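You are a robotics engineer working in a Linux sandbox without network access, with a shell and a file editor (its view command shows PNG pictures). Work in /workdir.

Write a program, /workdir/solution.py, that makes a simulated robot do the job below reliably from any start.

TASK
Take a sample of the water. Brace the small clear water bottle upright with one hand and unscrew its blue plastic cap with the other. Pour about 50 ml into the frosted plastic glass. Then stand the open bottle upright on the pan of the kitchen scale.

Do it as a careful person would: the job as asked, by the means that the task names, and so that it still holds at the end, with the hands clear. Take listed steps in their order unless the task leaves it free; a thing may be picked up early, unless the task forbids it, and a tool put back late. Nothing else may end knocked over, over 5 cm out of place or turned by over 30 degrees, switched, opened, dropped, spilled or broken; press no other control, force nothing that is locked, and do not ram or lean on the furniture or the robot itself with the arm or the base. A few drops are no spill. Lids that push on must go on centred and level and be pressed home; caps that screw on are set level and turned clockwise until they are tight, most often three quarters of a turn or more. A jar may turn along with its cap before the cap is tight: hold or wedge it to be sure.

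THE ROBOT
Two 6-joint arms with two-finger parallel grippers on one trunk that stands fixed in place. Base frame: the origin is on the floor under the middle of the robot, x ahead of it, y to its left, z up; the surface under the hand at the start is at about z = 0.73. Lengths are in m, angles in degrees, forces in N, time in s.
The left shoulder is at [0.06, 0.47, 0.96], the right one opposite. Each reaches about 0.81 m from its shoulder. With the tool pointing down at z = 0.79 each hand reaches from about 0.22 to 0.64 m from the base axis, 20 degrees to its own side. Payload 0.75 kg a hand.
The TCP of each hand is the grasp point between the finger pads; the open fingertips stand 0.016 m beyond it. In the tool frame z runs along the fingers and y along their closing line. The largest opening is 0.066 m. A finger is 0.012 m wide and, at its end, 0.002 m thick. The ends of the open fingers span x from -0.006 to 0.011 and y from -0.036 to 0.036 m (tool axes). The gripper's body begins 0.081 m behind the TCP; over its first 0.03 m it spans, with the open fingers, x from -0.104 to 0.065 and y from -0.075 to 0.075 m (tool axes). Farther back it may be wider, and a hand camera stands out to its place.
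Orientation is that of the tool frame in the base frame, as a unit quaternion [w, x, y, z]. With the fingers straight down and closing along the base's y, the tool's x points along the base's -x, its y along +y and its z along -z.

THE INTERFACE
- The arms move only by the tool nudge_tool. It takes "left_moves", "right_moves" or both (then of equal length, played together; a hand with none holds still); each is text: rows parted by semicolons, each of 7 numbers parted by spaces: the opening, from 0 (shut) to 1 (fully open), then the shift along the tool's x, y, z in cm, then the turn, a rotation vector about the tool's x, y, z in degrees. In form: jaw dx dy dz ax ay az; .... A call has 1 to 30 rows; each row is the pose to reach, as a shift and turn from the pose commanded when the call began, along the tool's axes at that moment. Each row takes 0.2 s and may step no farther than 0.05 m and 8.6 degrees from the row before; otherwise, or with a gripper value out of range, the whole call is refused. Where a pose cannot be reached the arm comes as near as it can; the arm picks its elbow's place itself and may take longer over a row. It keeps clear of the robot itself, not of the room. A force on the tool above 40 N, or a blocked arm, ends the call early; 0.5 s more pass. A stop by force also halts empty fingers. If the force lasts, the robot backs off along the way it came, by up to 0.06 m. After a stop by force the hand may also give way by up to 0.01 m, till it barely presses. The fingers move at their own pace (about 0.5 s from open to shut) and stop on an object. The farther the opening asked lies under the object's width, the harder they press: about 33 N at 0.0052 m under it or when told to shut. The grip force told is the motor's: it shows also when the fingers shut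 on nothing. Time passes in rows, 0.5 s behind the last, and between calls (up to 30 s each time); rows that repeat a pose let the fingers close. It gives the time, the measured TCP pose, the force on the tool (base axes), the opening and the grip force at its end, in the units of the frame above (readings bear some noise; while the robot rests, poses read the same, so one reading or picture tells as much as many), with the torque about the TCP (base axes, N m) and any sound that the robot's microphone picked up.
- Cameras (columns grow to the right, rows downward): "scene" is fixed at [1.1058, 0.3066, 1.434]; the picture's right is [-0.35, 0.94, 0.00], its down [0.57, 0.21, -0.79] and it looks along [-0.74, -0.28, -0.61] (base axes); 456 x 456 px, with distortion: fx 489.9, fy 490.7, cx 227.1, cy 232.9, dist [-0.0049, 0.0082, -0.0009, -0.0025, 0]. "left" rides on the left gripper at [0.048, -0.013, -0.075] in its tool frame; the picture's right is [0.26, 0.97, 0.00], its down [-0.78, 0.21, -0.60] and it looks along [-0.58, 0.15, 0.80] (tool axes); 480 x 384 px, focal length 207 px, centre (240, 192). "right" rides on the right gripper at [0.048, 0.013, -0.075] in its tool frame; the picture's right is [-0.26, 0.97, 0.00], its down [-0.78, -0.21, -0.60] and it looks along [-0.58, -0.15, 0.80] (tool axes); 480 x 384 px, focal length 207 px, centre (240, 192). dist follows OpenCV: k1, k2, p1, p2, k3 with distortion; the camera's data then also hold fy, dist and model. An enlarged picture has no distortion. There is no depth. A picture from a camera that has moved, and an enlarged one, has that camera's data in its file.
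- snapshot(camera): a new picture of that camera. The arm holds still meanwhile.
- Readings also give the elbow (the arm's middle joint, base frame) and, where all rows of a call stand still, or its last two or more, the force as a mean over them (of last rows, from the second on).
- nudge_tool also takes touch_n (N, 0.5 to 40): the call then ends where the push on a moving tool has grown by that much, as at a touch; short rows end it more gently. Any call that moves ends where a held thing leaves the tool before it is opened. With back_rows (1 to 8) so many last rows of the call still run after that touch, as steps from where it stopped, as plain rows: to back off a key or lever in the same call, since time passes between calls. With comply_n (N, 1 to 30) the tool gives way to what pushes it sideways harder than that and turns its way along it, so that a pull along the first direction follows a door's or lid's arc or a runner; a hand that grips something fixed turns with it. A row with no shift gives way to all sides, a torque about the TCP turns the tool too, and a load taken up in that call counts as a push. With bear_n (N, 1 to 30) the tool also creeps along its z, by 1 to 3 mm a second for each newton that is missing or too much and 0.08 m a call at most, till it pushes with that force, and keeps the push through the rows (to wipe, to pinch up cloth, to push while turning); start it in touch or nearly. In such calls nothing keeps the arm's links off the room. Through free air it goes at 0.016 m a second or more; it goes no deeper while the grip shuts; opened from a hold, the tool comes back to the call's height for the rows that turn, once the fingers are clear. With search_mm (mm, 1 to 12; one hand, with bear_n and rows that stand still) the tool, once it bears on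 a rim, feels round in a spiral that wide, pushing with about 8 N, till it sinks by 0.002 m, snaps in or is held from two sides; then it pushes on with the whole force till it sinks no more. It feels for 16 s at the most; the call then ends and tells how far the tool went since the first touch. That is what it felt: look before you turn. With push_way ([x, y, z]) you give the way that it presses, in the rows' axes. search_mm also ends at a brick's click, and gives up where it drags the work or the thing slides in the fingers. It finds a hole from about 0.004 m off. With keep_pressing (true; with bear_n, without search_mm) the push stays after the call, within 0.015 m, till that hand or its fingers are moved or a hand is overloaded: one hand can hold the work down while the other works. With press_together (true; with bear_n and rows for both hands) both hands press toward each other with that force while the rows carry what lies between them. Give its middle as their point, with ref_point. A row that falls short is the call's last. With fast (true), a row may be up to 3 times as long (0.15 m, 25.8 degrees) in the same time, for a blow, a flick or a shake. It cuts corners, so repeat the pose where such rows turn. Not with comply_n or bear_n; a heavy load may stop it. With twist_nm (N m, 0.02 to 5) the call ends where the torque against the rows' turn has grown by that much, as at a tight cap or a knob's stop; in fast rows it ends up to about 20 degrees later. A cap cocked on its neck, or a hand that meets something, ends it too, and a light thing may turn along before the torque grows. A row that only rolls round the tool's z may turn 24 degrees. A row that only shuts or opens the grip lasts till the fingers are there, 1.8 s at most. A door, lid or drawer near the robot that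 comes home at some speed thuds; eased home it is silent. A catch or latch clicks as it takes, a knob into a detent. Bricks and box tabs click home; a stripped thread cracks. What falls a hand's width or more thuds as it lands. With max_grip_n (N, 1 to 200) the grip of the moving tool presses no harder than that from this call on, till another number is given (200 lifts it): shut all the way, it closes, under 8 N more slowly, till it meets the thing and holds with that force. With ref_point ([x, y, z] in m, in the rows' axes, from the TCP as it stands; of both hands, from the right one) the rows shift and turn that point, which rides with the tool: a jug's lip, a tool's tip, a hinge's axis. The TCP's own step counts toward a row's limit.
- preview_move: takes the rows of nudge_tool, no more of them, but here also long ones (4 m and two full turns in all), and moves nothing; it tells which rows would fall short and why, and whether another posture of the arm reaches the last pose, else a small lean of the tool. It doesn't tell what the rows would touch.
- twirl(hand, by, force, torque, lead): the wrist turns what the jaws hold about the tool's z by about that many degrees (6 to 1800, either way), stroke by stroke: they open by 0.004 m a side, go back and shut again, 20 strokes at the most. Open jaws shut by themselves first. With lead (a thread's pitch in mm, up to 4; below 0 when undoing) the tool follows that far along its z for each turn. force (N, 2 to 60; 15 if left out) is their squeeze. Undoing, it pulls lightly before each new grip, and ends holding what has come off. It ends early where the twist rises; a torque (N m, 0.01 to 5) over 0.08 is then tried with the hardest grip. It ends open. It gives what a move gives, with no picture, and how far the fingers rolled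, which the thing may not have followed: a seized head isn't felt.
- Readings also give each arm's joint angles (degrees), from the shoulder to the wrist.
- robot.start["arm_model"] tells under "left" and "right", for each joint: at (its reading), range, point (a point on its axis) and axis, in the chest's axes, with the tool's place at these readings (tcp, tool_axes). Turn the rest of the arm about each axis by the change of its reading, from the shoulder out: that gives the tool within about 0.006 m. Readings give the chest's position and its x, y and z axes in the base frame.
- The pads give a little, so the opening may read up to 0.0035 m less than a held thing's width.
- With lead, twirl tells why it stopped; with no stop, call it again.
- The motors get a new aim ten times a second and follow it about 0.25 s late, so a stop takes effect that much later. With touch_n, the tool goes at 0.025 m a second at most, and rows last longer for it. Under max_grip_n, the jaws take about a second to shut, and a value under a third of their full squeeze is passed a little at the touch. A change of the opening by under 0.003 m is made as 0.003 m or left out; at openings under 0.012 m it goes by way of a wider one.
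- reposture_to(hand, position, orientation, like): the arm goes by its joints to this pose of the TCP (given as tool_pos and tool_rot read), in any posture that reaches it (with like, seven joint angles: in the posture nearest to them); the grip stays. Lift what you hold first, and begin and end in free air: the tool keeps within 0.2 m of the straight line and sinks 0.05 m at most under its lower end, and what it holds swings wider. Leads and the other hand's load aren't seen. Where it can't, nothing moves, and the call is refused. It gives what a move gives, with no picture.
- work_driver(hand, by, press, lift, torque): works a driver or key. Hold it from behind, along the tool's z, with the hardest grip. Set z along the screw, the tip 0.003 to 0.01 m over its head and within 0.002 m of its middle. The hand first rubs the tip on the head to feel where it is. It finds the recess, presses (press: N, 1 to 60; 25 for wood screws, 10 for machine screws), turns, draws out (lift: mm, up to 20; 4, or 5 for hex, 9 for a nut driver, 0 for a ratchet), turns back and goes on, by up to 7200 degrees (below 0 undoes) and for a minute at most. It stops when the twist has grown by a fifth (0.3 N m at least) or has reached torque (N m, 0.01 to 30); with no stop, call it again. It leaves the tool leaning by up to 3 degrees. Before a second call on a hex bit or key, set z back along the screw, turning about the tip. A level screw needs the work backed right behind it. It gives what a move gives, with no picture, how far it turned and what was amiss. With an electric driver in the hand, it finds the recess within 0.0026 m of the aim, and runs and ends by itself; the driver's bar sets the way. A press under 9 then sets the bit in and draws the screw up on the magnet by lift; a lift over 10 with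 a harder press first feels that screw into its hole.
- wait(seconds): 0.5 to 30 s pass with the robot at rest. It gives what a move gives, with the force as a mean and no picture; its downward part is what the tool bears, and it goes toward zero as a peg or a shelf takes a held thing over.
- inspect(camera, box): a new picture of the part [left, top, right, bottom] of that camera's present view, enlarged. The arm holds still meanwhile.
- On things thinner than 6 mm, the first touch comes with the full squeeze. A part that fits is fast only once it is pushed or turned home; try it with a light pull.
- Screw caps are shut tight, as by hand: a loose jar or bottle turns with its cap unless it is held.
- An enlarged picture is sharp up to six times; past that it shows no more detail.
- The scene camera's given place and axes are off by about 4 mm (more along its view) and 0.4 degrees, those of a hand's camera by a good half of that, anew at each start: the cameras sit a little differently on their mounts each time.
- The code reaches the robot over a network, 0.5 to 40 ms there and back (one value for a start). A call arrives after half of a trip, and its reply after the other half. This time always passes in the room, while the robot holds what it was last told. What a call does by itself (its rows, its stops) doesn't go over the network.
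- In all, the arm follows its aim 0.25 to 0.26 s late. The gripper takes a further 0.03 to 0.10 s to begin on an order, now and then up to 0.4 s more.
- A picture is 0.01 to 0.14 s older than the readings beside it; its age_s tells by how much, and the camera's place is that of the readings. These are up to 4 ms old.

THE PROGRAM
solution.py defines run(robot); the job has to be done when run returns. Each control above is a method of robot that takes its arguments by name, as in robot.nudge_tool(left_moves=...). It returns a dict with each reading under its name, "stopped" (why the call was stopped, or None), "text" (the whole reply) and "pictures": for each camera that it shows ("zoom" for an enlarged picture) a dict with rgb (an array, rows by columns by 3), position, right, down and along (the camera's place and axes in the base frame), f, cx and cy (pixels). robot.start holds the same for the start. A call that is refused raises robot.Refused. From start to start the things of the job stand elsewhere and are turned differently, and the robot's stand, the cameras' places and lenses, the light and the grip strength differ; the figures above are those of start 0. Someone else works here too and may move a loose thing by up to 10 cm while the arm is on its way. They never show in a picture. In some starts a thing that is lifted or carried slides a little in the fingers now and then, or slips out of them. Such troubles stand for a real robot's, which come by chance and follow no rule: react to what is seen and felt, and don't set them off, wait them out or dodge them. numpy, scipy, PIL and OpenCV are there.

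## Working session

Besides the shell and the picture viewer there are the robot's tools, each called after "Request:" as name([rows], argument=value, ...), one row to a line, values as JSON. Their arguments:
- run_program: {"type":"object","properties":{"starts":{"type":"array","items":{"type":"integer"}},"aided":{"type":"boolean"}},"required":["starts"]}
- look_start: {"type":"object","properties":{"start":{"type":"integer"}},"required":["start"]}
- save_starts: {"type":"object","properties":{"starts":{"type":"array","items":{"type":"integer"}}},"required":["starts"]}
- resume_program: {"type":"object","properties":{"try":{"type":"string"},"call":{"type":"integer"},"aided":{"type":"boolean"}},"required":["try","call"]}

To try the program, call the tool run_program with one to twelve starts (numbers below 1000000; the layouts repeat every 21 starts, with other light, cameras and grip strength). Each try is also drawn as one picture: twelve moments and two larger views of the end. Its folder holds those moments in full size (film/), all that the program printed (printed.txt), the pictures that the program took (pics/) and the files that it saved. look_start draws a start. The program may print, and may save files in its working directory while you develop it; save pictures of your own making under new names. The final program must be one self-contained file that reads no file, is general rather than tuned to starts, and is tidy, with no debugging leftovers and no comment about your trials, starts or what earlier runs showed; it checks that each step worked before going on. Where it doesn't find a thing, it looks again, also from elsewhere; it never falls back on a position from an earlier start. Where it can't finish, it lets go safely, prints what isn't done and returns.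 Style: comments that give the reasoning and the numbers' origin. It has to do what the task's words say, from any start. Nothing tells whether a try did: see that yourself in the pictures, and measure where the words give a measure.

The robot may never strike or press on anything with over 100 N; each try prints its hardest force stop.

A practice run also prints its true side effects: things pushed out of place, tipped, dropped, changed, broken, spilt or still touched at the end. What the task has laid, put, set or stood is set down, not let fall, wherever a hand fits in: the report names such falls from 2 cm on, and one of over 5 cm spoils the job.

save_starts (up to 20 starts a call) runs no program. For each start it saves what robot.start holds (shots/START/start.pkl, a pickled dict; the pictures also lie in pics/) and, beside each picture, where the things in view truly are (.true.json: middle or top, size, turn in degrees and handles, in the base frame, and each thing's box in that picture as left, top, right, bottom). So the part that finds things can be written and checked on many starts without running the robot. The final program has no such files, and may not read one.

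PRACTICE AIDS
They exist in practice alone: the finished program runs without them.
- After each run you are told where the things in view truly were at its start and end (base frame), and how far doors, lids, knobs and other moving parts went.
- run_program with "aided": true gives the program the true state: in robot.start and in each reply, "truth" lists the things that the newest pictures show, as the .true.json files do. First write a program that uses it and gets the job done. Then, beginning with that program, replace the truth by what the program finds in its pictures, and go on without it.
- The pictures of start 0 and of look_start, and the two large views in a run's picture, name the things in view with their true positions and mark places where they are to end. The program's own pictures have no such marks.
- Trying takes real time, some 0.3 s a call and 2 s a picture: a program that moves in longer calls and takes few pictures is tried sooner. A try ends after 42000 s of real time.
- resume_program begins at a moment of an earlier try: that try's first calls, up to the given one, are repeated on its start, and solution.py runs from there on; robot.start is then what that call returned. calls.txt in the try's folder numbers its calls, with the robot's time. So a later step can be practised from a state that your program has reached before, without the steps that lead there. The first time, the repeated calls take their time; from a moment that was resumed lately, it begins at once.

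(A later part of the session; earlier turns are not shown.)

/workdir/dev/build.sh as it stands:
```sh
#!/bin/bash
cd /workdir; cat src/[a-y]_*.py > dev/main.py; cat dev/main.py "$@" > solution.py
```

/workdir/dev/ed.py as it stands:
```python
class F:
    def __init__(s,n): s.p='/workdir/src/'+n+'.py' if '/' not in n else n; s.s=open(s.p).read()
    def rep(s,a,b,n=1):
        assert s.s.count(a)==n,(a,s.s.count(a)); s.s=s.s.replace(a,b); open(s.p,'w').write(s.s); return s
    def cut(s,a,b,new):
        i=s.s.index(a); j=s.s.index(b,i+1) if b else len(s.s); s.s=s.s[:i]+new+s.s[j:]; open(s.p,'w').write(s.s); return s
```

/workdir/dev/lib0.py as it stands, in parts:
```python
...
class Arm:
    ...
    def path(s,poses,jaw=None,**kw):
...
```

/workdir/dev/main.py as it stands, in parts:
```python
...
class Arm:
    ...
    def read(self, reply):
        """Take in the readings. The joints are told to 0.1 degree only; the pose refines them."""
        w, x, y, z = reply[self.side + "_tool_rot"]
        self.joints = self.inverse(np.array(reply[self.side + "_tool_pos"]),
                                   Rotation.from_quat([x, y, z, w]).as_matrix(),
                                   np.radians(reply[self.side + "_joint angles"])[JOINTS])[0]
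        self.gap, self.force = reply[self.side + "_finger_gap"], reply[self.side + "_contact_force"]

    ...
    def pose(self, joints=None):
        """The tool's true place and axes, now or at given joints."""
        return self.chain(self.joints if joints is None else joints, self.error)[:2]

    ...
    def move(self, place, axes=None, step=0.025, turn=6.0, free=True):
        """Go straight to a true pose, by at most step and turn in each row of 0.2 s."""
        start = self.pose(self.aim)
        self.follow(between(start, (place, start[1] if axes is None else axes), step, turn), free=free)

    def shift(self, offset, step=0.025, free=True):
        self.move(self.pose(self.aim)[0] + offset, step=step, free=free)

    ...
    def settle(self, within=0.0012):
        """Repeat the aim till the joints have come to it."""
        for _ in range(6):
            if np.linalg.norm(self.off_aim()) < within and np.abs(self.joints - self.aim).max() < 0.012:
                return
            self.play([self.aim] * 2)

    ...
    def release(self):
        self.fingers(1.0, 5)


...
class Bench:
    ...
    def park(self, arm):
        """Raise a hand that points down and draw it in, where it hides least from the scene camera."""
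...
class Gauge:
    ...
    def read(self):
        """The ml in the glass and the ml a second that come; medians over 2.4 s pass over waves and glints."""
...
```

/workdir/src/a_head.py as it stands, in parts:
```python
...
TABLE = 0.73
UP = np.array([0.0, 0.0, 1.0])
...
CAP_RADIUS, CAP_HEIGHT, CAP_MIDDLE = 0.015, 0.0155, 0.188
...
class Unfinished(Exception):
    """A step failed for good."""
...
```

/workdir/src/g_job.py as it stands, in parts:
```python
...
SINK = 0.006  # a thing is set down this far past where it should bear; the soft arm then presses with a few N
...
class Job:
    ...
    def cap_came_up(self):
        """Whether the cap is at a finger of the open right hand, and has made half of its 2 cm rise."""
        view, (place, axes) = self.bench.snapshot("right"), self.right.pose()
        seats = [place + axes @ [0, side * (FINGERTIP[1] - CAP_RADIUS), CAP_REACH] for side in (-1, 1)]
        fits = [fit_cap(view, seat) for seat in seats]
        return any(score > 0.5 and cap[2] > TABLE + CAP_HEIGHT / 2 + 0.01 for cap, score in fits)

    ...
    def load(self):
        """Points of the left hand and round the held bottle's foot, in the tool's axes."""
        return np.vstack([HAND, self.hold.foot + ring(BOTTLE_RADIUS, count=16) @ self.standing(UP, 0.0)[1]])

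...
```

View /tmp/c.png

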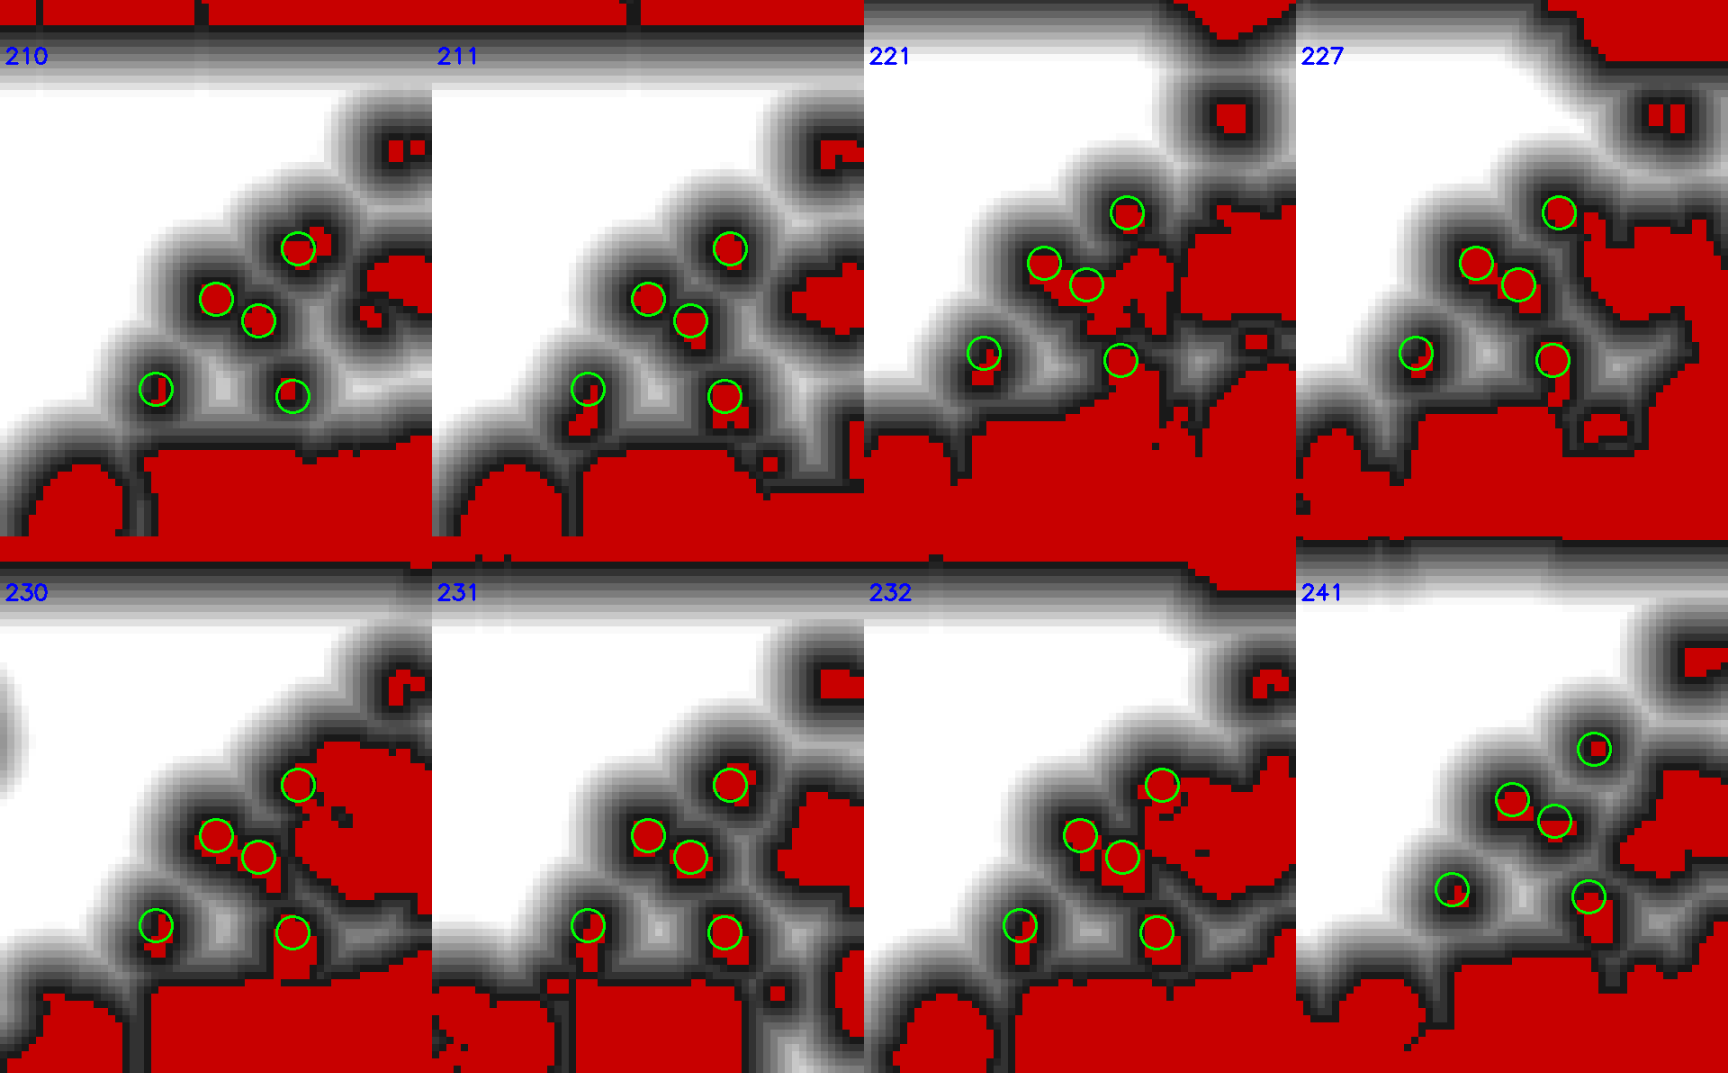

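View /tmp/m.png

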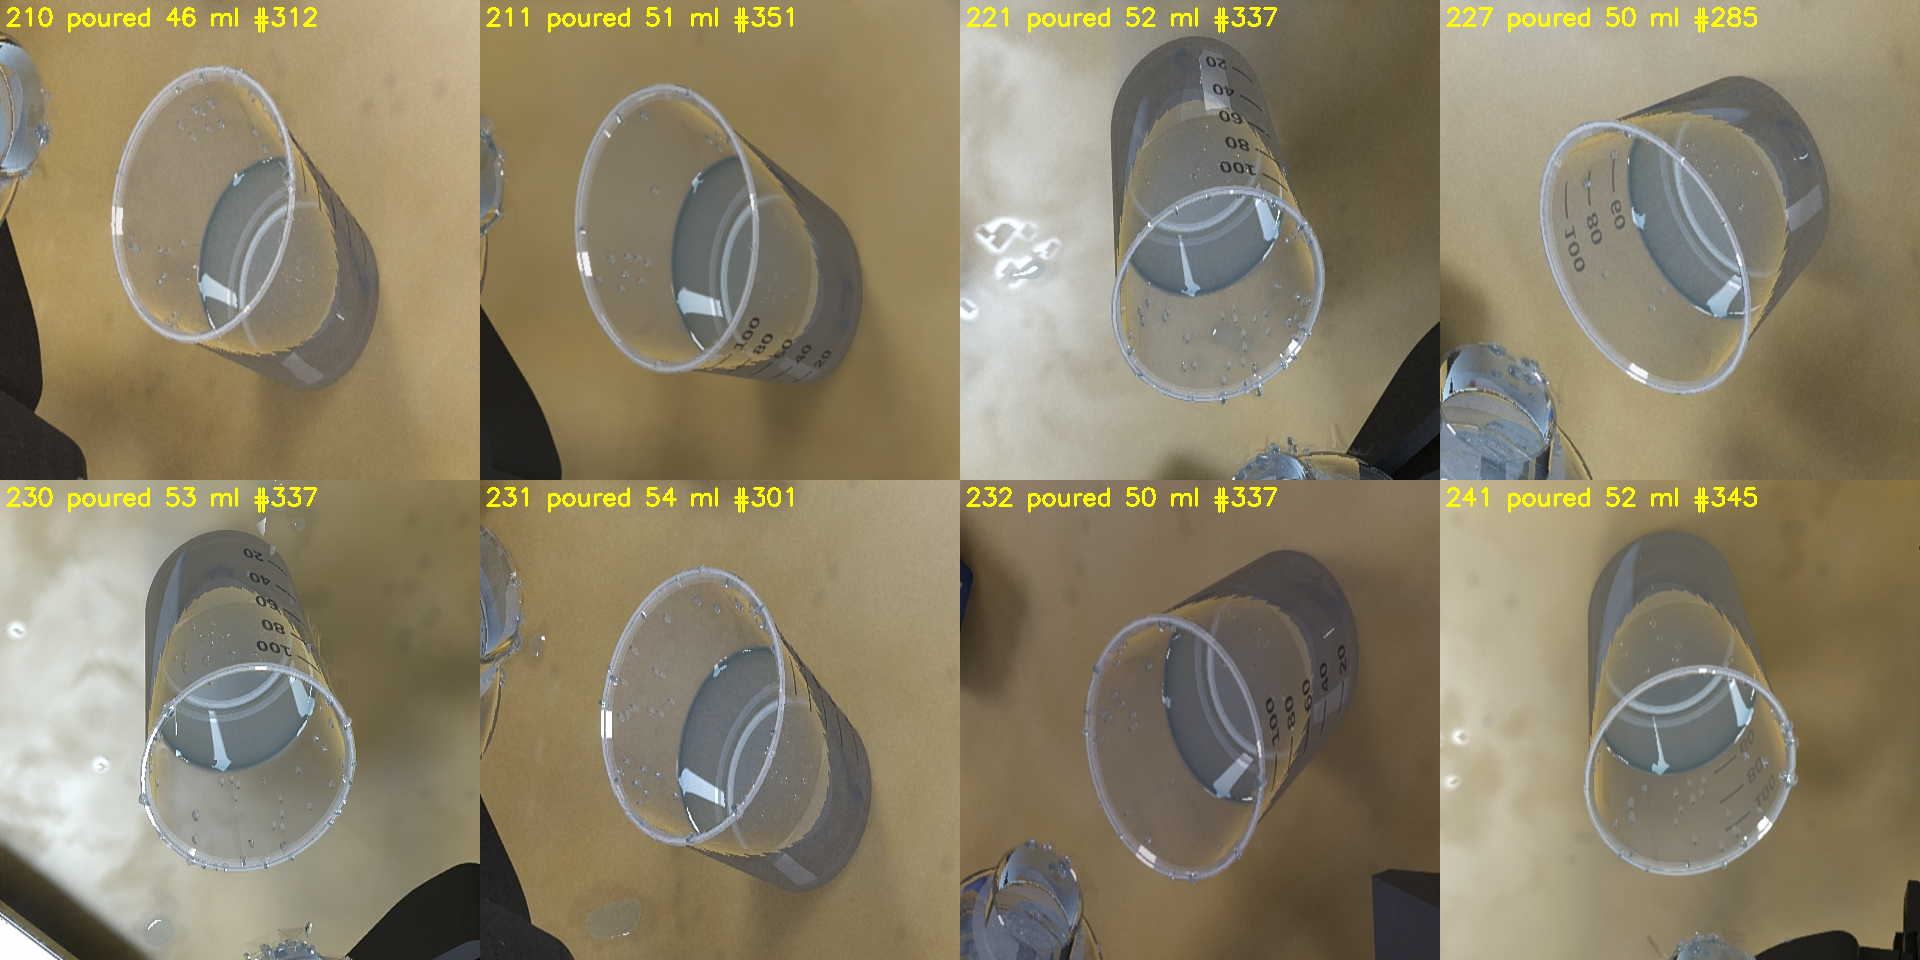

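Request:
save_starts(starts=[220])

```text
shots/220: start.pkl, pics/000_scene.true.json, pics/000_right.true.json, pics/000_left.true.json
```

```bash
cd /workdir && python - <<'EOF'
import sys; sys.path.insert(0,'dev')
from ed import F
F('g_job').cut('''        # The light cap may cling to a finger;''','''    def cap_came_up''','''        self.leave_cap(spot)
        self.bench.park(arm)

    def leave_cap(self, spot):
        """Let go of the cap with the TCP at this spot, and end 2 cm higher without it.

        The light cap may cling to a finger; pressed on the table, it is pushed loose along the pad.
        """
        arm = self.right
        for depth in (-0.002, SINK, 1.5 * SINK, 2 * SINK):
            arm.move(spot - UP * depth, step=0.005, free=False)
            arm.sink()
            arm.release()
            arm.move(spot + UP * 0.02, step=0.005)
            arm.settle(0.003)
            if not self.cap_came_up():
                return
            print("the cap clings to a finger")
        raise Unfinished("the cap does not stay on the table")

''')
EOF
cat > dev/cling.py <<'EOF'

# ======================= development only =======================
import pickle, types
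def run(robot):
    now=dict(robot.start); s=pickle.load(open('/workdir/shots/220/start.pkl','rb'))
    class R:
        start=dict(s,time_s=now['time_s']); Refused=robot.Refused
        def __getattr__(self,n): return getattr(robot,n)
    job=Job(R()); a=job.right
    for arm in (job.left,a): arm.read(now); arm.aim=arm.joints
    a.opening=0.0
    spot=a.pose()[0]-UP*0.002
    f=fit_cap
    def g(view,guess):
        r=f(view,guess); print('  fit over table %.1f mm score %.2f'%(1000*(r[0][2]-TABLE-CAP_HEIGHT/2),r[1])); return r
    globals()['fit_cap']=g
    snk=a.sink
    def sink(): snk(); print('  down at',a.pose()[0].round(4),a.force)
    a.sink=sink
    job.leave_cap(spot); a.shift(UP*.08); print('left')
EOF
bash dev/build.sh dev/cling.py; grep -n -A48 "def lay_cap_down" src/g_job.py
```

```text
255:    def lay_cap_down(self):
256-        """Set the cap on bare table, far enough off for the hand's camera mount to miss the bottle."""
257-        arm, table, bottle = self.right, FreeTable(self.bench), self.spot
258-        if not self.holds_cap():
259-            self.bench.park(arm)
260-            return
261-        spots = level_grid(REACH_MIDDLE, REACH_HALF, TABLE + CAP_HEIGHT / 2 + CAP_REACH, 0.02).reshape(-1, 3)
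262-        reach = gap_on_table(spots, arm.shoulder)
263-        spots = spots[(reach > 0.3) & (reach < 0.5) & (spots[:, 0] > 0.31) & (gap_on_table(spots, bottle) > 0.2)
264-                      & (spots[:, 1] < bottle[1])]
265-        spot = spots[np.argmax(np.minimum(table.room(spots), 0.13) - 0.1 * gap_on_table(spots, bottle))]
266-        if table.room(spot) < 0.05:
267-            raise Unfinished("there is no room for the cap")
268-        arm.glide(arm.from_above(on_table(spot, BOTTLE_HEIGHT + 0.07)))
269-        arm.move(spot + UP * 0.02)
270-        arm.settle(0.003)
271-        self.leave_cap(spot)
272-        self.bench.park(arm)
273-
274-    def leave_cap(self, spot):
275-        """Let go of the cap with the TCP at this spot, and end 2 cm higher without it.
276-
277-        The light cap may cling to a finger; pressed on the table, it is pushed loose along the pad.
278-        """
279-        arm = self.right
280-        for depth in (-0.002, SINK, 1.5 * SINK, 2 * SINK):
281-            arm.move(spot - UP * depth, step=0.005, free=False)
282-            arm.sink()
283-            arm.release()
284-            arm.move(spot + UP * 0.02, step=0.005)
285-            arm.settle(0.003)
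286-            if not self.cap_came_up():
287-                return
288-            print("the cap clings to a finger")
289-        raise Unfinished("the cap does not stay on the table")
290-
291-    def cap_came_up(self):
292-        """Whether the cap is at a finger of the open right hand, and has made half of its 2 cm rise."""
293-        view, (place, axes) = self.bench.snapshot("right"), self.right.pose()
294-        seats = [place + axes @ [0, side * (FINGERTIP[1] - CAP_RADIUS), CAP_REACH] for side in (-1, 1)]
295-        fits = [fit_cap(view, seat) for seat in seats]
296-        return any(score > 0.5 and cap[2] > TABLE + CAP_HEIGHT / 2 + 0.01 for cap, score in fits)
297-
298-    # ------------------------------------------------------------------ the open bottle
299-
300-    def standing(self, foot, azimuth, plumb=1.0):
301-        """The left tool's pose for the bottle's foot at a place, with this share of its lean taken out."""
302-        axes = tool_axes(azimuth, GRIP_PITCH)
303-        axes = rotation(plumb * Rotation.align_vectors([UP], [axes @ self.hold.axis])[0].as_rotvec()) @ axes
```

Request:
resume_program(try="045_start220", call=152)

```text
start 220: the program ran to its end; ended at 215 s after 12 calls; force stops 0; side effects: bottle blue is still touched; picture: runs/053_start220/film.png
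truly, at the start (base frame, m): still water bottle middle [0.335, 0.016, 0.826], turned -153.0 degrees; frosted plastic glass middle [0.353, 0.18, 0.763], turned 109.0 degrees; kitchen scale pan top [0.61, 0.118, 0.748], turned 0.0 degrees; bottle cap middle [0.335, 0.016, 0.918], turned -153.0 degrees
truly, at the end (base frame, m): still water bottle middle [0.285, -0.151, 0.826], turned -156.0 degrees; frosted plastic glass middle [0.353, 0.18, 0.763], turned 109.0 degrees; kitchen scale pan top [0.61, 0.118, 0.748], turned 0.0 degrees; bottle cap middle [0.451, -0.232, 0.738], turned -24.0 degrees; plastic spoon middle [0.267, -0.446, 0.785], turned -149.0 degrees; large plastic mug middle [0.251, -0.44, 0.773], turned 120.0 degrees; plastic bowl middle [0.694, -0.424, 0.761], turned -90.0 degrees; kitchen scale tare button middle [0.665, 0.014, 0.749], slid to -0.0 (shut 0.0, open 0.002); teaspoon middle [0.81, -0.24, 0.737], turned -10.0 degrees; kitchen scale middle [0.61, 0.1, 0.739], turned 0.0 degrees
truly, parts that move: kitchen scale tare button slides from 0 (shut) to 2 (open) mm: -0 at the start, -0 to -0 on the way, -0 at the end
  down at [ 0.4586 -0.2548  0.7519] [-5.6, -3.2, -0.9]
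  fit over table 21.8 mm score 0.00
  fit over table 20.6 mm score 0.98
the cap clings to a finger
  down at [ 0.4609 -0.2526  0.7472] [-10.7, -5.3, 5.5]
  fit over table 19.8 mm score 0.00
  fit over table -1.7 mm score 0.85
left
```

```bash
cd /workdir && bash dev/build.sh
```

```text
(no output)
```

```bash
cd /workdir && cmp solution.py dev/main.py && python -m py_compile solution.py && awk 'length>120' solution.py; grep -nE "open\(|pickle|imwrite|imread|truth|np\.(save|load)|development|start [0-9]|trial|debug|TODO" solution.py; cp solution.py dev/final_candidate2.py; diff dev/final_candidate1.py solution.py
```

```text
15c15
< from scipy.ndimage import correlate1d, median_filter
---
> from scipy.ndimage import binary_opening, correlate1d, median_filter
969c969
<             _, warmth, seen = table_colours(bench.calibration.correct(view), self.grid)
---
>             logs, warmth, seen = table_colours(bench.calibration.correct(view), self.grid)
971c971,974
<             bare |= seen & near & (warmth > 0.5) & (warmth < 1.45)  # yellow paint is twice as warm
---
>             wood = seen & near & (warmth > 0.5) & (warmth < 1.45)  # yellow paint is twice as warm
>             if wood.any():  # where bright light clips the paint's red, its green still tells
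>                 green = logs[..., 1] - logs[..., 2]
>                 bare |= wood & (green < 1.45 * np.median(green[wood]))
974c977
<         bare = cv2.morphologyEx(np.uint8(bare), cv2.MORPH_CLOSE, np.ones((2, 2), np.uint8))
---
>         bare = np.uint8(~binary_opening(~bare, np.ones((2, 2))))  # a speck or seam of one cell is no thing
1486,1488c1489
<         arm.move(spot + UP * 0.002, step=0.005, free=False)
<         arm.sink()
<         arm.release()
---
>         self.leave_cap(spot)
1489a1491,1514
> 
>     def leave_cap(self, spot):
>         """Let go of the cap with the TCP at this spot, and end 2 cm higher without it.
> 
>         The light cap may cling to a finger; pressed on the table, it is pushed loose along the pad.
>         """
>         arm = self.right
>         for depth in (-0.002, SINK, 1.5 * SINK, 2 * SINK):
>             arm.move(spot - UP * depth, step=0.005, free=False)
>             arm.sink()
>             arm.release()
>             arm.move(spot + UP * 0.02, step=0.005)
>             arm.settle(0.003)
>             if not self.cap_came_up():
>                 return
>             print("the cap clings to a finger")
>         raise Unfinished("the cap does not stay on the table")
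> 
>     def cap_came_up(self):
>         """Whether the cap is at a finger of the open right hand, and has made half of its 2 cm rise."""
>         view, (place, axes) = self.bench.snapshot("right"), self.right.pose()
>         seats = [place + axes @ [0, side * (FINGERTIP[1] - CAP_RADIUS), CAP_REACH] for side in (-1, 1)]
>         fits = [fit_cap(view, seat) for seat in seats]
>         return any(score > 0.5 and cap[2] > TABLE + CAP_HEIGHT / 2 + 0.01 for cap, score in fits)
```

Request:
run_program(starts=[300,301,302,303,304,305,306,307,308,309,310])

```text
start 300: the program ran to its end; ended at 247 s after 312 calls; force stops 0; side effects: none; picture: runs/054_start300/film.png
truly, at the start (base frame, m): still water bottle middle [0.515, -0.133, 0.826], turned 177.0 degrees; frosted plastic glass middle [0.387, 0.165, 0.763], turned -132.0 degrees; kitchen scale pan top [0.61, 0.118, 0.748], turned 0.0 degrees; steel nail middle [0.303, -0.707, 0.835], turned -97.0 degrees; steel nail middle [0.295, -0.753, 0.835], turned -97.0 degrees; steel nail middle [0.308, -0.663, 0.835], turned -97.0 degrees; steel nail middle [0.291, -0.8, 0.835], turned -97.0 degrees; steel nail middle [0.285, -0.847, 0.835], turned -97.0 degrees; polystyrene foam block middle [0.3, -0.752, 0.776], turned -97.0 degrees; tape lock slider middle [0.469, -0.697, 0.747], slid to 0.0 (shut 0.0, open 0.007); measuring tape hook middle [0.461, -0.669, 0.747], slid to -0.0 (shut 0.0, open 0.045); tape measure middle [0.501, -0.678, 0.747], turned -143.0 degrees; bottle cap middle [0.515, -0.133, 0.918], turned 177.0 degrees; wrist strap middle [0.543, -0.75, 0.736]; plastic spoon middle [0.267, -0.446, 0.785], turned -149.0 degrees; yellow tape marker middle [0.509, -0.872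, 0.73], turned -101.0 degrees
truly, at the end (base frame, m): still water bottle middle [0.608, 0.118, 0.844], turned -131.0 degrees; frosted plastic glass middle [0.387, 0.165, 0.763], turned -132.0 degrees; kitchen scale pan top [0.61, 0.118, 0.748], turned 0.0 degrees; plastic spoon middle [0.267, -0.446, 0.785], turned -149.0 degrees; large plastic mug middle [0.251, -0.439, 0.773], turned 120.0 degrees; kitchen scale middle [0.61, 0.1, 0.739], turned 0.0 degrees; wooden cube middle [0.555, 0.345, 0.75], turned -78.0 degrees; steel nail middle [0.308, -0.663, 0.835], turned -97.0 degrees; bottle cap middle [0.325, -0.291, 0.738], turned -23.0 degrees; wooden cube middle [0.68, 0.262, 0.75], turned -82.0 degrees; wooden cube middle [0.585, 0.405, 0.75], turned -63.0 degrees; kitchen scale tare button middle [0.665, 0.014, 0.749], slid to -0.0 (shut 0.0, open 0.002); wooden cube middle [0.485, 0.46, 0.75], turned -49.0 degrees; tape measure middle [0.501, -0.678, 0.747], turned -143.0 degrees; tape lock slider middle [0.469, -0.697, 0.747], slid to 0.0 (shut 0.0, open 0.007); funnel middle [0.85, 0.15, 0.792], turned -70.0 degrees
truly, parts that move: tape lock slider slides from 0 (shut) to 7 (open) mm: 0 at the start, 0 to 0 on the way, 0 at the end; measuring tape hook slides from 0 (shut) to 45 (open) mm: -0 at the start, -0 to -0 on the way, -0 at the end; kitchen scale tare button slides from 0 (shut) to 2 (open) mm: -0 at the start, -0 to -0 on the way, -0 at the end
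poured 52 ml
done

start 301: the program ran to its end; ended at 287 s after 322 calls; force stops 0; side effects: none; picture: runs/054_start301/film.png
truly, at the start (base frame, m): still water bottle middle [0.453, -0.029, 0.826], turned -159.0 degrees; frosted plastic glass middle [0.357, 0.0, 0.763], turned 53.0 degrees; kitchen scale pan top [0.61, 0.068, 0.748], turned 0.0 degrees; bottle cap middle [0.453, -0.029, 0.918], turned -159.0 degrees; plastic spoon middle [0.267, -0.496, 0.785], turned -149.0 degrees; kitchen scale middle [0.61, 0.05, 0.739], turned 0.0 degrees; wooden cube middle [0.555, 0.295, 0.75], turned -78.0 degrees; large plastic mug middle [0.251, -0.49, 0.773], turned 120.0 degrees; wooden cube middle [0.485, 0.41, 0.75], turned -49.0 degrees; kitchen scale tare button middle [0.665, -0.036, 0.749], slid to -0.0 (shut 0.0, open 0.002); wooden cube middle [0.585, 0.355, 0.75], turned -63.0 degrees
truly, at the end (base frame, m): still water bottle middle [0.613, 0.066, 0.844], turned -120.0 degrees; frosted plastic glass middle [0.357, 0.0, 0.763], turned 53.0 degrees; kitchen scale pan top [0.61, 0.068, 0.748], turned 0.0 degrees; steel nail middle [0.307, -0.714, 0.835], turned -97.0 degrees; plastic spoon middle [0.267, -0.496, 0.785], turned -149.0 degrees; large plastic mug middle [0.251, -0.49, 0.773], turned 120.0 degrees; steel nail middle [0.303, -0.758, 0.835], turned -97.0 degrees; kitchen scale middle [0.61, 0.05, 0.739], turned 0.0 degrees; wooden cube middle [0.555, 0.295, 0.75], turned -78.0 degrees; wooden cube middle [0.68, 0.212, 0.75], turned -82.0 degrees; steel nail middle [0.295, -0.803, 0.835], turned -97.0 degrees; wooden cube middle [0.585, 0.355, 0.75], turned -63.0 degrees; kitchen scale tare button middle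 [0.665, -0.036, 0.749], slid to -0.0 (shut 0.0, open 0.002); steel nail middle [0.29, -0.85, 0.835], turned -97.0 degrees; polystyrene foam block middle [0.299, -0.802, 0.776], turned -97.0 degrees; tape measure middle [0.501, -0.729, 0.747], turned -143.0 degrees
truly, parts that move: kitchen scale tare button slides from 0 (shut) to 2 (open) mm: -0 at the start, -0 to -0 on the way, -0 at the end; measuring tape hook slides from 0 (shut) to 45 (open) mm: -0 at the start, -0 to -0 on the way, -0 at the end
poured 55 ml
done

start 302: the program ran to its end; ended at 226 s after 291 calls; force stops 0; side effects: none; picture: runs/054_start302/film.png
truly, at the start (base frame, m): still water bottle middle [0.37, -0.118, 0.826], turned -98.0 degrees; frosted plastic glass middle [0.464, 0.132, 0.763], turned 48.0 degrees; kitchen scale pan top [0.61, 0.118, 0.748], turned 0.0 degrees; bottle cap middle [0.37, -0.118, 0.918], turned -98.0 degrees; plastic spoon middle [0.267, -0.446, 0.785], turned -149.0 degrees
truly, at the end (base frame, m): still water bottle middle [0.608, 0.119, 0.844], turned -64.0 degrees; frosted plastic glass middle [0.464, 0.132, 0.763], turned 48.0 degrees; kitchen scale pan top [0.61, 0.118, 0.748], turned 0.0 degrees; plastic spoon middle [0.267, -0.446, 0.785], turned -149.0 degrees; large plastic mug middle [0.251, -0.439, 0.773], turned 120.0 degrees; kitchen scale middle [0.61, 0.1, 0.739], turned 0.0 degrees; steel nail middle [0.308, -0.663, 0.835], turned -97.0 degrees; wooden cube middle [0.68, 0.262, 0.75], turned -82.0 degrees; bottle cap middle [0.429, -0.312, 0.738], turned 21.0 degrees; kitchen scale tare button middle [0.665, 0.014, 0.749], slid to -0.0 (shut 0.0, open 0.002); tape measure middle [0.501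, -0.678, 0.747], turned -143.0 degrees; tape lock slider middle [0.469, -0.697, 0.747], slid to 0.0 (shut 0.0, open 0.007); funnel middle [0.85, 0.15, 0.792], turned -70.0 degrees; polystyrene foam block middle [0.3, -0.752, 0.776], turned -97.0 degrees
truly, parts that move: tape lock slider slides from 0 (shut) to 7 (open) mm: 0 at the start, 0 to 0 on the way, 0 at the end; kitchen scale tare button slides from 0 (shut) to 2 (open) mm: -0 at the start, -0 to -0 on the way, -0 at the end; measuring tape hook slides from 0 (shut) to 45 (open) mm: -0 at the start, -0 to -0 on the way, -0 at the end
poured 52 ml
done

start 303: the program ran to its end; ended at 266 s after 315 calls; force stops 0; side effects: none; picture: runs/054_start303/film.png
truly, at the start (base frame, m): still water bottle middle [0.437, -0.057, 0.826], turned -22.0 degrees; frosted plastic glass middle [0.348, 0.144, 0.763], turned 109.0 degrees; kitchen scale pan top [0.61, 0.168, 0.748], turned 0.0 degrees; bottle cap middle [0.437, -0.057, 0.918], turned -22.0 degrees; plastic spoon middle [0.267, -0.396, 0.785], turned -149.0 degrees; large plastic mug middle [0.251, -0.389, 0.773], turned 120.0 degrees
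truly, at the end (base frame, m): still water bottle middle [0.609, 0.167, 0.844], turned 25.0 degrees; frosted plastic glass middle [0.348, 0.144, 0.763], turned 109.0 degrees; kitchen scale pan top [0.61, 0.168, 0.748], turned 0.0 degrees; plastic spoon middle [0.267, -0.396, 0.785], turned -149.0 degrees; steel nail middle [0.308, -0.613, 0.835], turned -97.0 degrees; large plastic mug middle [0.251, -0.389, 0.773], turned 120.0 degrees; kitchen scale middle [0.61, 0.15, 0.739], turned 0.0 degrees; steel nail middle [0.303, -0.657, 0.835], turned -97.0 degrees; wooden cube middle [0.555, 0.395, 0.75], turned -78.0 degrees; bottle cap middle [0.432, -0.312, 0.738], turned 104.0 degrees; wooden cube middle [0.68, 0.312, 0.75], turned -82.0 degrees; kitchen scale tare button middle [0.665, 0.064, 0.749], slid to -0.0 (shut 0.0, open 0.002); wooden cube middle [0.585, 0.455, 0.75], turned -63.0 degrees; tape measure middle [0.501, -0.628, 0.747], turned -143.0 degrees; tape lock slider middle [0.469, -0.647, 0.747], slid to 0.0 (shut 0.0, open 0.007); polystyrene foam block middle [0.3, -0.702, 0.776], turned -97.0 degrees
truly, parts that move: tape lock slider slides from 0 (shut) to 7 (open) mm: 0 at the start, 0 to 0 on the way, 0 at the end; kitchen scale tare button slides from 0 (shut) to 2 (open) mm: -0 at the start, -0 to -0 on the way, -0 at the end; measuring tape hook slides from 0 (shut) to 45 (open) mm: -0 at the start, -0 to -0 on the way, -0 at the end
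poured 48 ml
done

start 304: the program ran to its end; ended at 294 s after 307 calls; force stops 0; side effects: none; picture: runs/054_start304/film.png
truly, at the start (base frame, m): still water bottle middle [0.335, 0.016, 0.826], turned -153.0 degrees; frosted plastic glass middle [0.353, 0.18, 0.763], turned 109.0 degrees; kitchen scale pan top [0.61, 0.118, 0.748], turned 0.0 degrees; bottle cap middle [0.335, 0.016, 0.918], turned -153.0 degrees; plastic spoon middle [0.267, -0.446, 0.785], turned -149.0 degrees; kitchen scale middle [0.61, 0.1, 0.739], turned 0.0 degrees; kitchen scale tare button middle [0.665, 0.014, 0.749], slid to -0.0 (shut 0.0, open 0.002)
truly, at the end (base frame, m): still water bottle middle [0.606, 0.114, 0.844], turned -98.0 degrees; frosted plastic glass middle [0.353, 0.18, 0.763], turned 109.0 degrees; kitchen scale pan top [0.61, 0.118, 0.748], turned 0.0 degrees; plastic spoon middle [0.267, -0.446, 0.785], turned -149.0 degrees; large plastic mug middle [0.251, -0.44, 0.773], turned 120.0 degrees; kitchen scale middle [0.61, 0.1, 0.739], turned 0.0 degrees; steel nail middle [0.307, -0.664, 0.835], turned -97.0 degrees; wooden cube middle [0.555, 0.345, 0.75], turned -78.0 degrees; wooden cube middle [0.68, 0.262, 0.75], turned -82.0 degrees; steel nail middle [0.303, -0.708, 0.835], turned -97.0 degrees; bottle cap middle [0.42, -0.255, 0.738], turned -18.0 degrees; kitchen scale tare button middle [0.665, 0.014, 0.749], slid to -0.0 (shut 0.0, open 0.002); wooden cube middle [0.585, 0.405, 0.75], turned -63.0 degrees; wooden cube middle [0.485, 0.46, 0.75], turned -49.0 degrees; tape measure middle [0.501, -0.679, 0.747], turned -143.0 degrees; tape lock slider middle [0.469, -0.698, 0.747], slid to 0.0 (shut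 0.0, open 0.007)
truly, parts that move: kitchen scale tare button slides from 0 (shut) to 2 (open) mm: -0 at the start, -0 to -0 on the way, -0 at the end; tape lock slider slides from 0 (shut) to 7 (open) mm: 0 at the start, 0 to 0 on the way, 0 at the end; measuring tape hook slides from 0 (shut) to 45 (open) mm: -0 at the start, -0 to -0 on the way, -0 at the end
poured 49 ml
done

start 305: the program ran to its end; ended at 226 s after 286 calls; force stops 0; side effects: none; picture: runs/054_start305/film.png
truly, at the start (base frame, m): still water bottle middle [0.342, -0.067, 0.826], turned 147.0 degrees; frosted plastic glass middle [0.441, 0.177, 0.763], turned -149.0 degrees; kitchen scale pan top [0.61, 0.068, 0.748], turned 0.0 degrees; bottle cap middle [0.342, -0.067, 0.918], turned 147.0 degrees; wooden cube middle [0.555, 0.295, 0.75], turned -78.0 degrees; kitchen scale middle [0.61, 0.05, 0.739], turned 0.0 degrees; wooden cube middle [0.485, 0.41, 0.75], turned -49.0 degrees
truly, at the end (base frame, m): still water bottle middle [0.611, 0.065, 0.844], turned -135.0 degrees; frosted plastic glass middle [0.441, 0.177, 0.763], turned -149.0 degrees; kitchen scale pan top [0.61, 0.068, 0.748], turned 0.0 degrees; plastic spoon middle [0.267, -0.496, 0.785], turned -149.0 degrees; kitchen scale middle [0.61, 0.05, 0.739], turned 0.0 degrees; large plastic mug middle [0.251, -0.489, 0.773], turned 120.0 degrees; bottle cap middle [0.346, -0.267, 0.738], turned -68.0 degrees; kitchen scale tare button middle [0.665, -0.036, 0.749], slid to -0.0 (shut 0.0, open 0.002); wooden cube middle [0.555, 0.295, 0.75], turned -78.0 degrees; wooden cube middle [0.68, 0.212, 0.75], turned -82.0 degrees; wooden cube middle [0.585, 0.355, 0.75],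 turned -63.0 degrees; wooden cube middle [0.485, 0.41, 0.75], turned -49.0 degrees; funnel middle [0.85, 0.1, 0.792], turned -70.0 degrees
truly, parts that move: kitchen scale tare button slides from 0 (shut) to 2 (open) mm: -0 at the start, -0 to -0 on the way, -0 at the end; measuring tape hook slides from 0 (shut) to 45 (open) mm: -0 at the start, -0 to -0 on the way, -0 at the end
poured 54 ml
done

start 306: the program ran to its end; ended at 261 s after 296 calls; force stops 0; side effects: none; picture: runs/054_start306/film.png
truly, at the start (base frame, m): still water bottle middle [0.397, -0.067, 0.826], turned 95.0 degrees; frosted plastic glass middle [0.362, 0.029, 0.763], turned -117.0 degrees; kitchen scale pan top [0.61, 0.068, 0.748], turned 0.0 degrees; bottle cap middle [0.397, -0.067, 0.918], turned 95.0 degrees; plastic spoon middle [0.267, -0.496, 0.785], turned -149.0 degrees; large plastic mug middle [0.251, -0.49, 0.773], turned 120.0 degrees
truly, at the end (base frame, m): still water bottle middle [0.61, 0.062, 0.844], turned 157.0 degrees; frosted plastic glass middle [0.362, 0.029, 0.763], turned -117.0 degrees; kitchen scale pan top [0.61, 0.068, 0.748], turned 0.0 degrees; plastic spoon middle [0.267, -0.496, 0.785], turned -149.0 degrees; large plastic mug middle [0.251, -0.49, 0.773], turned 120.0 degrees; kitchen scale middle [0.61, 0.05, 0.739], turned 0.0 degrees; wooden cube middle [0.555, 0.295, 0.75], turned -78.0 degrees; wooden cube middle [0.68, 0.212, 0.75], turned -82.0 degrees; wooden cube middle [0.585, 0.355, 0.75], turned -63.0 degrees; bottle cap middle [0.425, -0.253, 0.738], turned -121.0 degrees; steel nail middle [0.307, -0.714, 0.835], turned -97.0 degrees; kitchen scale tare button middle [0.665, -0.036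, 0.749], slid to -0.0 (shut 0.0, open 0.002); wooden cube middle [0.485, 0.41, 0.75], turned -49.0 degrees; wooden cube middle [0.69, 0.402, 0.75], turned -112.0 degrees; funnel middle [0.85, 0.1, 0.792], turned -70.0 degrees
truly, parts that move: kitchen scale tare button slides from 0 (shut) to 2 (open) mm: -0 at the start, -0 to -0 on the way, -0 at the end; measuring tape hook slides from 0 (shut) to 45 (open) mm: -0 at the start, -0 to -0 on the way, -0 at the end
poured 49 ml
done

start 307: the program ran to its end; ended at 269 s after 308 calls; force stops 0; side effects: none; picture: runs/054_start307/film.png
truly, at the start (base frame, m): still water bottle middle [0.466, -0.17, 0.826], turned 96.0 degrees; frosted plastic glass middle [0.419, 0.054, 0.763], turned 137.0 degrees; kitchen scale pan top [0.61, 0.068, 0.748], turned 0.0 degrees; bottle cap middle [0.466, -0.17, 0.918], turned 96.0 degrees; kitchen scale middle [0.61, 0.05, 0.739], turned 0.0 degrees; wooden cube middle [0.555, 0.295, 0.75], turned -78.0 degrees; plastic spoon middle [0.267, -0.496, 0.785], turned -149.0 degrees; kitchen scale tare button middle [0.665, -0.036, 0.749], slid to -0.0 (shut 0.0, open 0.002)
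truly, at the end (base frame, m): still water bottle middle [0.609, 0.071, 0.844], turned 135.0 degrees; frosted plastic glass middle [0.419, 0.054, 0.763], turned 137.0 degrees; kitchen scale pan top [0.61, 0.068, 0.748], turned 0.0 degrees; plastic spoon middle [0.267, -0.496, 0.785], turned -149.0 degrees; large plastic mug middle [0.251, -0.49, 0.773], turned 120.0 degrees; wooden cube middle [0.555, 0.295, 0.75], turned -78.0 degrees; kitchen scale middle [0.61, 0.05, 0.739], turned 0.0 degrees; bottle cap middle [0.384, -0.311, 0.738], turned -115.0 degrees; wooden cube middle [0.68, 0.212, 0.75], turned -82.0 degrees; wooden cube middle [0.585, 0.355, 0.75], turned -63.0 degrees; kitchen scale tare button middle [0.665, -0.036, 0.749], slid to -0.0 (shut 0.0, open 0.002); wooden cube middle [0.485, 0.41, 0.75], turned -49.0 degrees; funnel middle [0.85, 0.1, 0.792], turned -70.0 degrees
truly, parts that move: kitchen scale tare button slides from 0 (shut) to 2 (open) mm: -0 at the start, -0 to -0 on the way, -0 at the end; measuring tape hook slides from 0 (shut) to 45 (open) mm: -0 at the start, -0 to -0 on the way, -0 at the end
taking the bottle anew: the left arm stopped: stopped in row 5 (left hand): the held thing left the tool; the commanded pose is now the measured one
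poured 50 ml
done

start 308: the program ran to its end; ended at 250 s after 303 calls; force stops 0; side effects: none; picture: runs/054_start308/film.png
truly, at the start (base frame, m): still water bottle middle [0.431, -0.112, 0.826], turned -145.0 degrees; frosted plastic glass middle [0.36, 0.031, 0.763], turned 27.0 degrees; kitchen scale pan top [0.61, 0.068, 0.748], turned 0.0 degrees; bottle cap middle [0.431, -0.112, 0.918], turned -145.0 degrees; plastic spoon middle [0.267, -0.496, 0.785], turned -149.0 degrees; large plastic mug middle [0.251, -0.49, 0.773], turned 120.0 degrees
truly, at the end (base frame, m): still water bottle middle [0.611, 0.065, 0.844], turned -97.0 degrees; frosted plastic glass middle [0.36, 0.031, 0.763], turned 27.0 degrees; kitchen scale pan top [0.61, 0.068, 0.748], turned 0.0 degrees; plastic spoon middle [0.267, -0.496, 0.785], turned -149.0 degrees; large plastic mug middle [0.251, -0.49, 0.773], turned 120.0 degrees; kitchen scale middle [0.61, 0.05, 0.739], turned 0.0 degrees; wooden cube middle [0.555, 0.295, 0.75], turned -78.0 degrees; bottle cap middle [0.389, -0.314, 0.738], turned -2.0 degrees; wooden cube middle [0.68, 0.212, 0.75], turned -82.0 degrees; wooden cube middle [0.585, 0.355, 0.75], turned -63.0 degrees; kitchen scale tare button middle [0.665, -0.036, 0.749], slid to -0.0 (shut 0.0, open 0.002); wooden cube middle [0.485, 0.41, 0.75], turned -49.0 degrees; funnel middle [0.85, 0.1, 0.792], turned -70.0 degrees
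truly, parts that move: kitchen scale tare button slides from 0 (shut) to 2 (open) mm: -0 at the start, -0 to -0 on the way, -0 at the end; measuring tape hook slides from 0 (shut) to 45 (open) mm: -0 at the start, -0 to -0 on the way, -0 at the end
poured 52 ml
done

start 309: the program ran to its end; ended at 256 s after 296 calls; force stops 0; side effects: none; picture: runs/054_start309/film.png
truly, at the start (base frame, m): still water bottle middle [0.537, -0.165, 0.826], turned -115.0 degrees; frosted plastic glass middle [0.326, 0.076, 0.763], turned 106.0 degrees; kitchen scale pan top [0.61, 0.068, 0.748], turned 0.0 degrees; bottle cap middle [0.537, -0.165, 0.918], turned -115.0 degrees; plastic spoon middle [0.267, -0.496, 0.785], turned -149.0 degrees; kitchen scale middle [0.61, 0.05, 0.739], turned 0.0 degrees; large plastic mug middle [0.251, -0.49, 0.773], turned 120.0 degrees; wooden cube middle [0.555, 0.295, 0.75], turned -78.0 degrees; kitchen scale tare button middle [0.665, -0.036, 0.749], slid to -0.0 (shut 0.0, open 0.002)
truly, at the end (base frame, m): still water bottle middle [0.608, 0.07, 0.844], turned -56.0 degrees; frosted plastic glass middle [0.326, 0.076, 0.763], turned 106.0 degrees; kitchen scale pan top [0.61, 0.068, 0.748], turned 0.0 degrees; plastic spoon middle [0.267, -0.496, 0.785], turned -149.0 degrees; large plastic mug middle [0.251, -0.49, 0.773], turned 120.0 degrees; kitchen scale middle [0.61, 0.05, 0.739], turned 0.0 degrees; wooden cube middle [0.555, 0.295, 0.75], turned -78.0 degrees; wooden cube middle [0.68, 0.212, 0.75], turned -82.0 degrees; bottle cap middle [0.354, -0.292, 0.738], turned 37.0 degrees; kitchen scale tare button middle [0.665, -0.036, 0.749], slid to -0.0 (shut 0.0, open 0.002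); funnel middle [0.85, 0.1, 0.792], turned -70.0 degrees
truly, parts that move: kitchen scale tare button slides from 0 (shut) to 2 (open) mm: -0 at the start, -0 to -0 on the way, -0 at the end; measuring tape hook slides from 0 (shut) to 45 (open) mm: -0 at the start, -0 to -0 on the way, -0 at the end
poured 50 ml
done

start 310: the program ran to its end; ended at 235 s after 269 calls; force stops 0; side effects: none; picture: runs/054_start310/film.png
truly, at the start (base frame, m): still water bottle middle [0.356, -0.112, 0.826], turned -3.0 degrees; frosted plastic glass middle [0.365, 0.202, 0.763], turned -58.0 degrees; kitchen scale pan top [0.61, 0.118, 0.748], turned 0.0 degrees; bottle cap middle [0.356, -0.112, 0.918], turned -3.0 degrees; plastic spoon middle [0.267, -0.446, 0.785], turned -149.0 degrees; large plastic mug middle [0.251, -0.439, 0.773], turned 120.0 degrees; kitchen scale middle [0.61, 0.1, 0.739], turned 0.0 degrees; wooden cube middle [0.555, 0.345, 0.75], turned -78.0 degrees
truly, at the end (base frame, m): still water bottle middle [0.613, 0.121, 0.844], turned 37.0 degrees; frosted plastic glass middle [0.365, 0.202, 0.763], turned -58.0 degrees; kitchen scale pan top [0.61, 0.118, 0.748], turned 0.0 degrees; steel nail middle [0.308, -0.663, 0.835], turned -97.0 degrees; steel nail middle [0.303, -0.707, 0.835], turned -97.0 degrees; steel nail middle [0.295, -0.753, 0.835], turned -97.0 degrees; large plastic mug middle [0.251, -0.439, 0.773], turned 120.0 degrees; kitchen scale middle [0.61, 0.1, 0.739], turned 0.0 degrees; wooden cube middle [0.555, 0.345, 0.75], turned -78.0 degrees; steel nail middle [0.291, -0.8, 0.835], turned -97.0 degrees; wooden cube middle [0.68, 0.262, 0.75], turned -82.0 degrees; polystyrene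 foam block middle [0.3, -0.752, 0.776], turned -97.0 degrees; wooden cube middle [0.585, 0.405, 0.75], turned -63.0 degrees; kitchen scale tare button middle [0.665, 0.014, 0.749], slid to -0.0 (shut 0.0, open 0.002); tape measure middle [0.501, -0.678, 0.747], turned -143.0 degrees; steel nail middle [0.285, -0.847, 0.835], turned -97.0 degrees
truly, parts that move: tape lock slider slides from 0 (shut) to 7 (open) mm: 0 at the start, 0 to 0 on the way, 0 at the end; kitchen scale tare button slides from 0 (shut) to 2 (open) mm: -0 at the start, -0 to -0 on the way, -0 at the end; measuring tape hook slides from 0 (shut) to 45 (open) mm: -0 at the start, -0 to -0 on the way, -0 at the end
poured 52 ml
done
```

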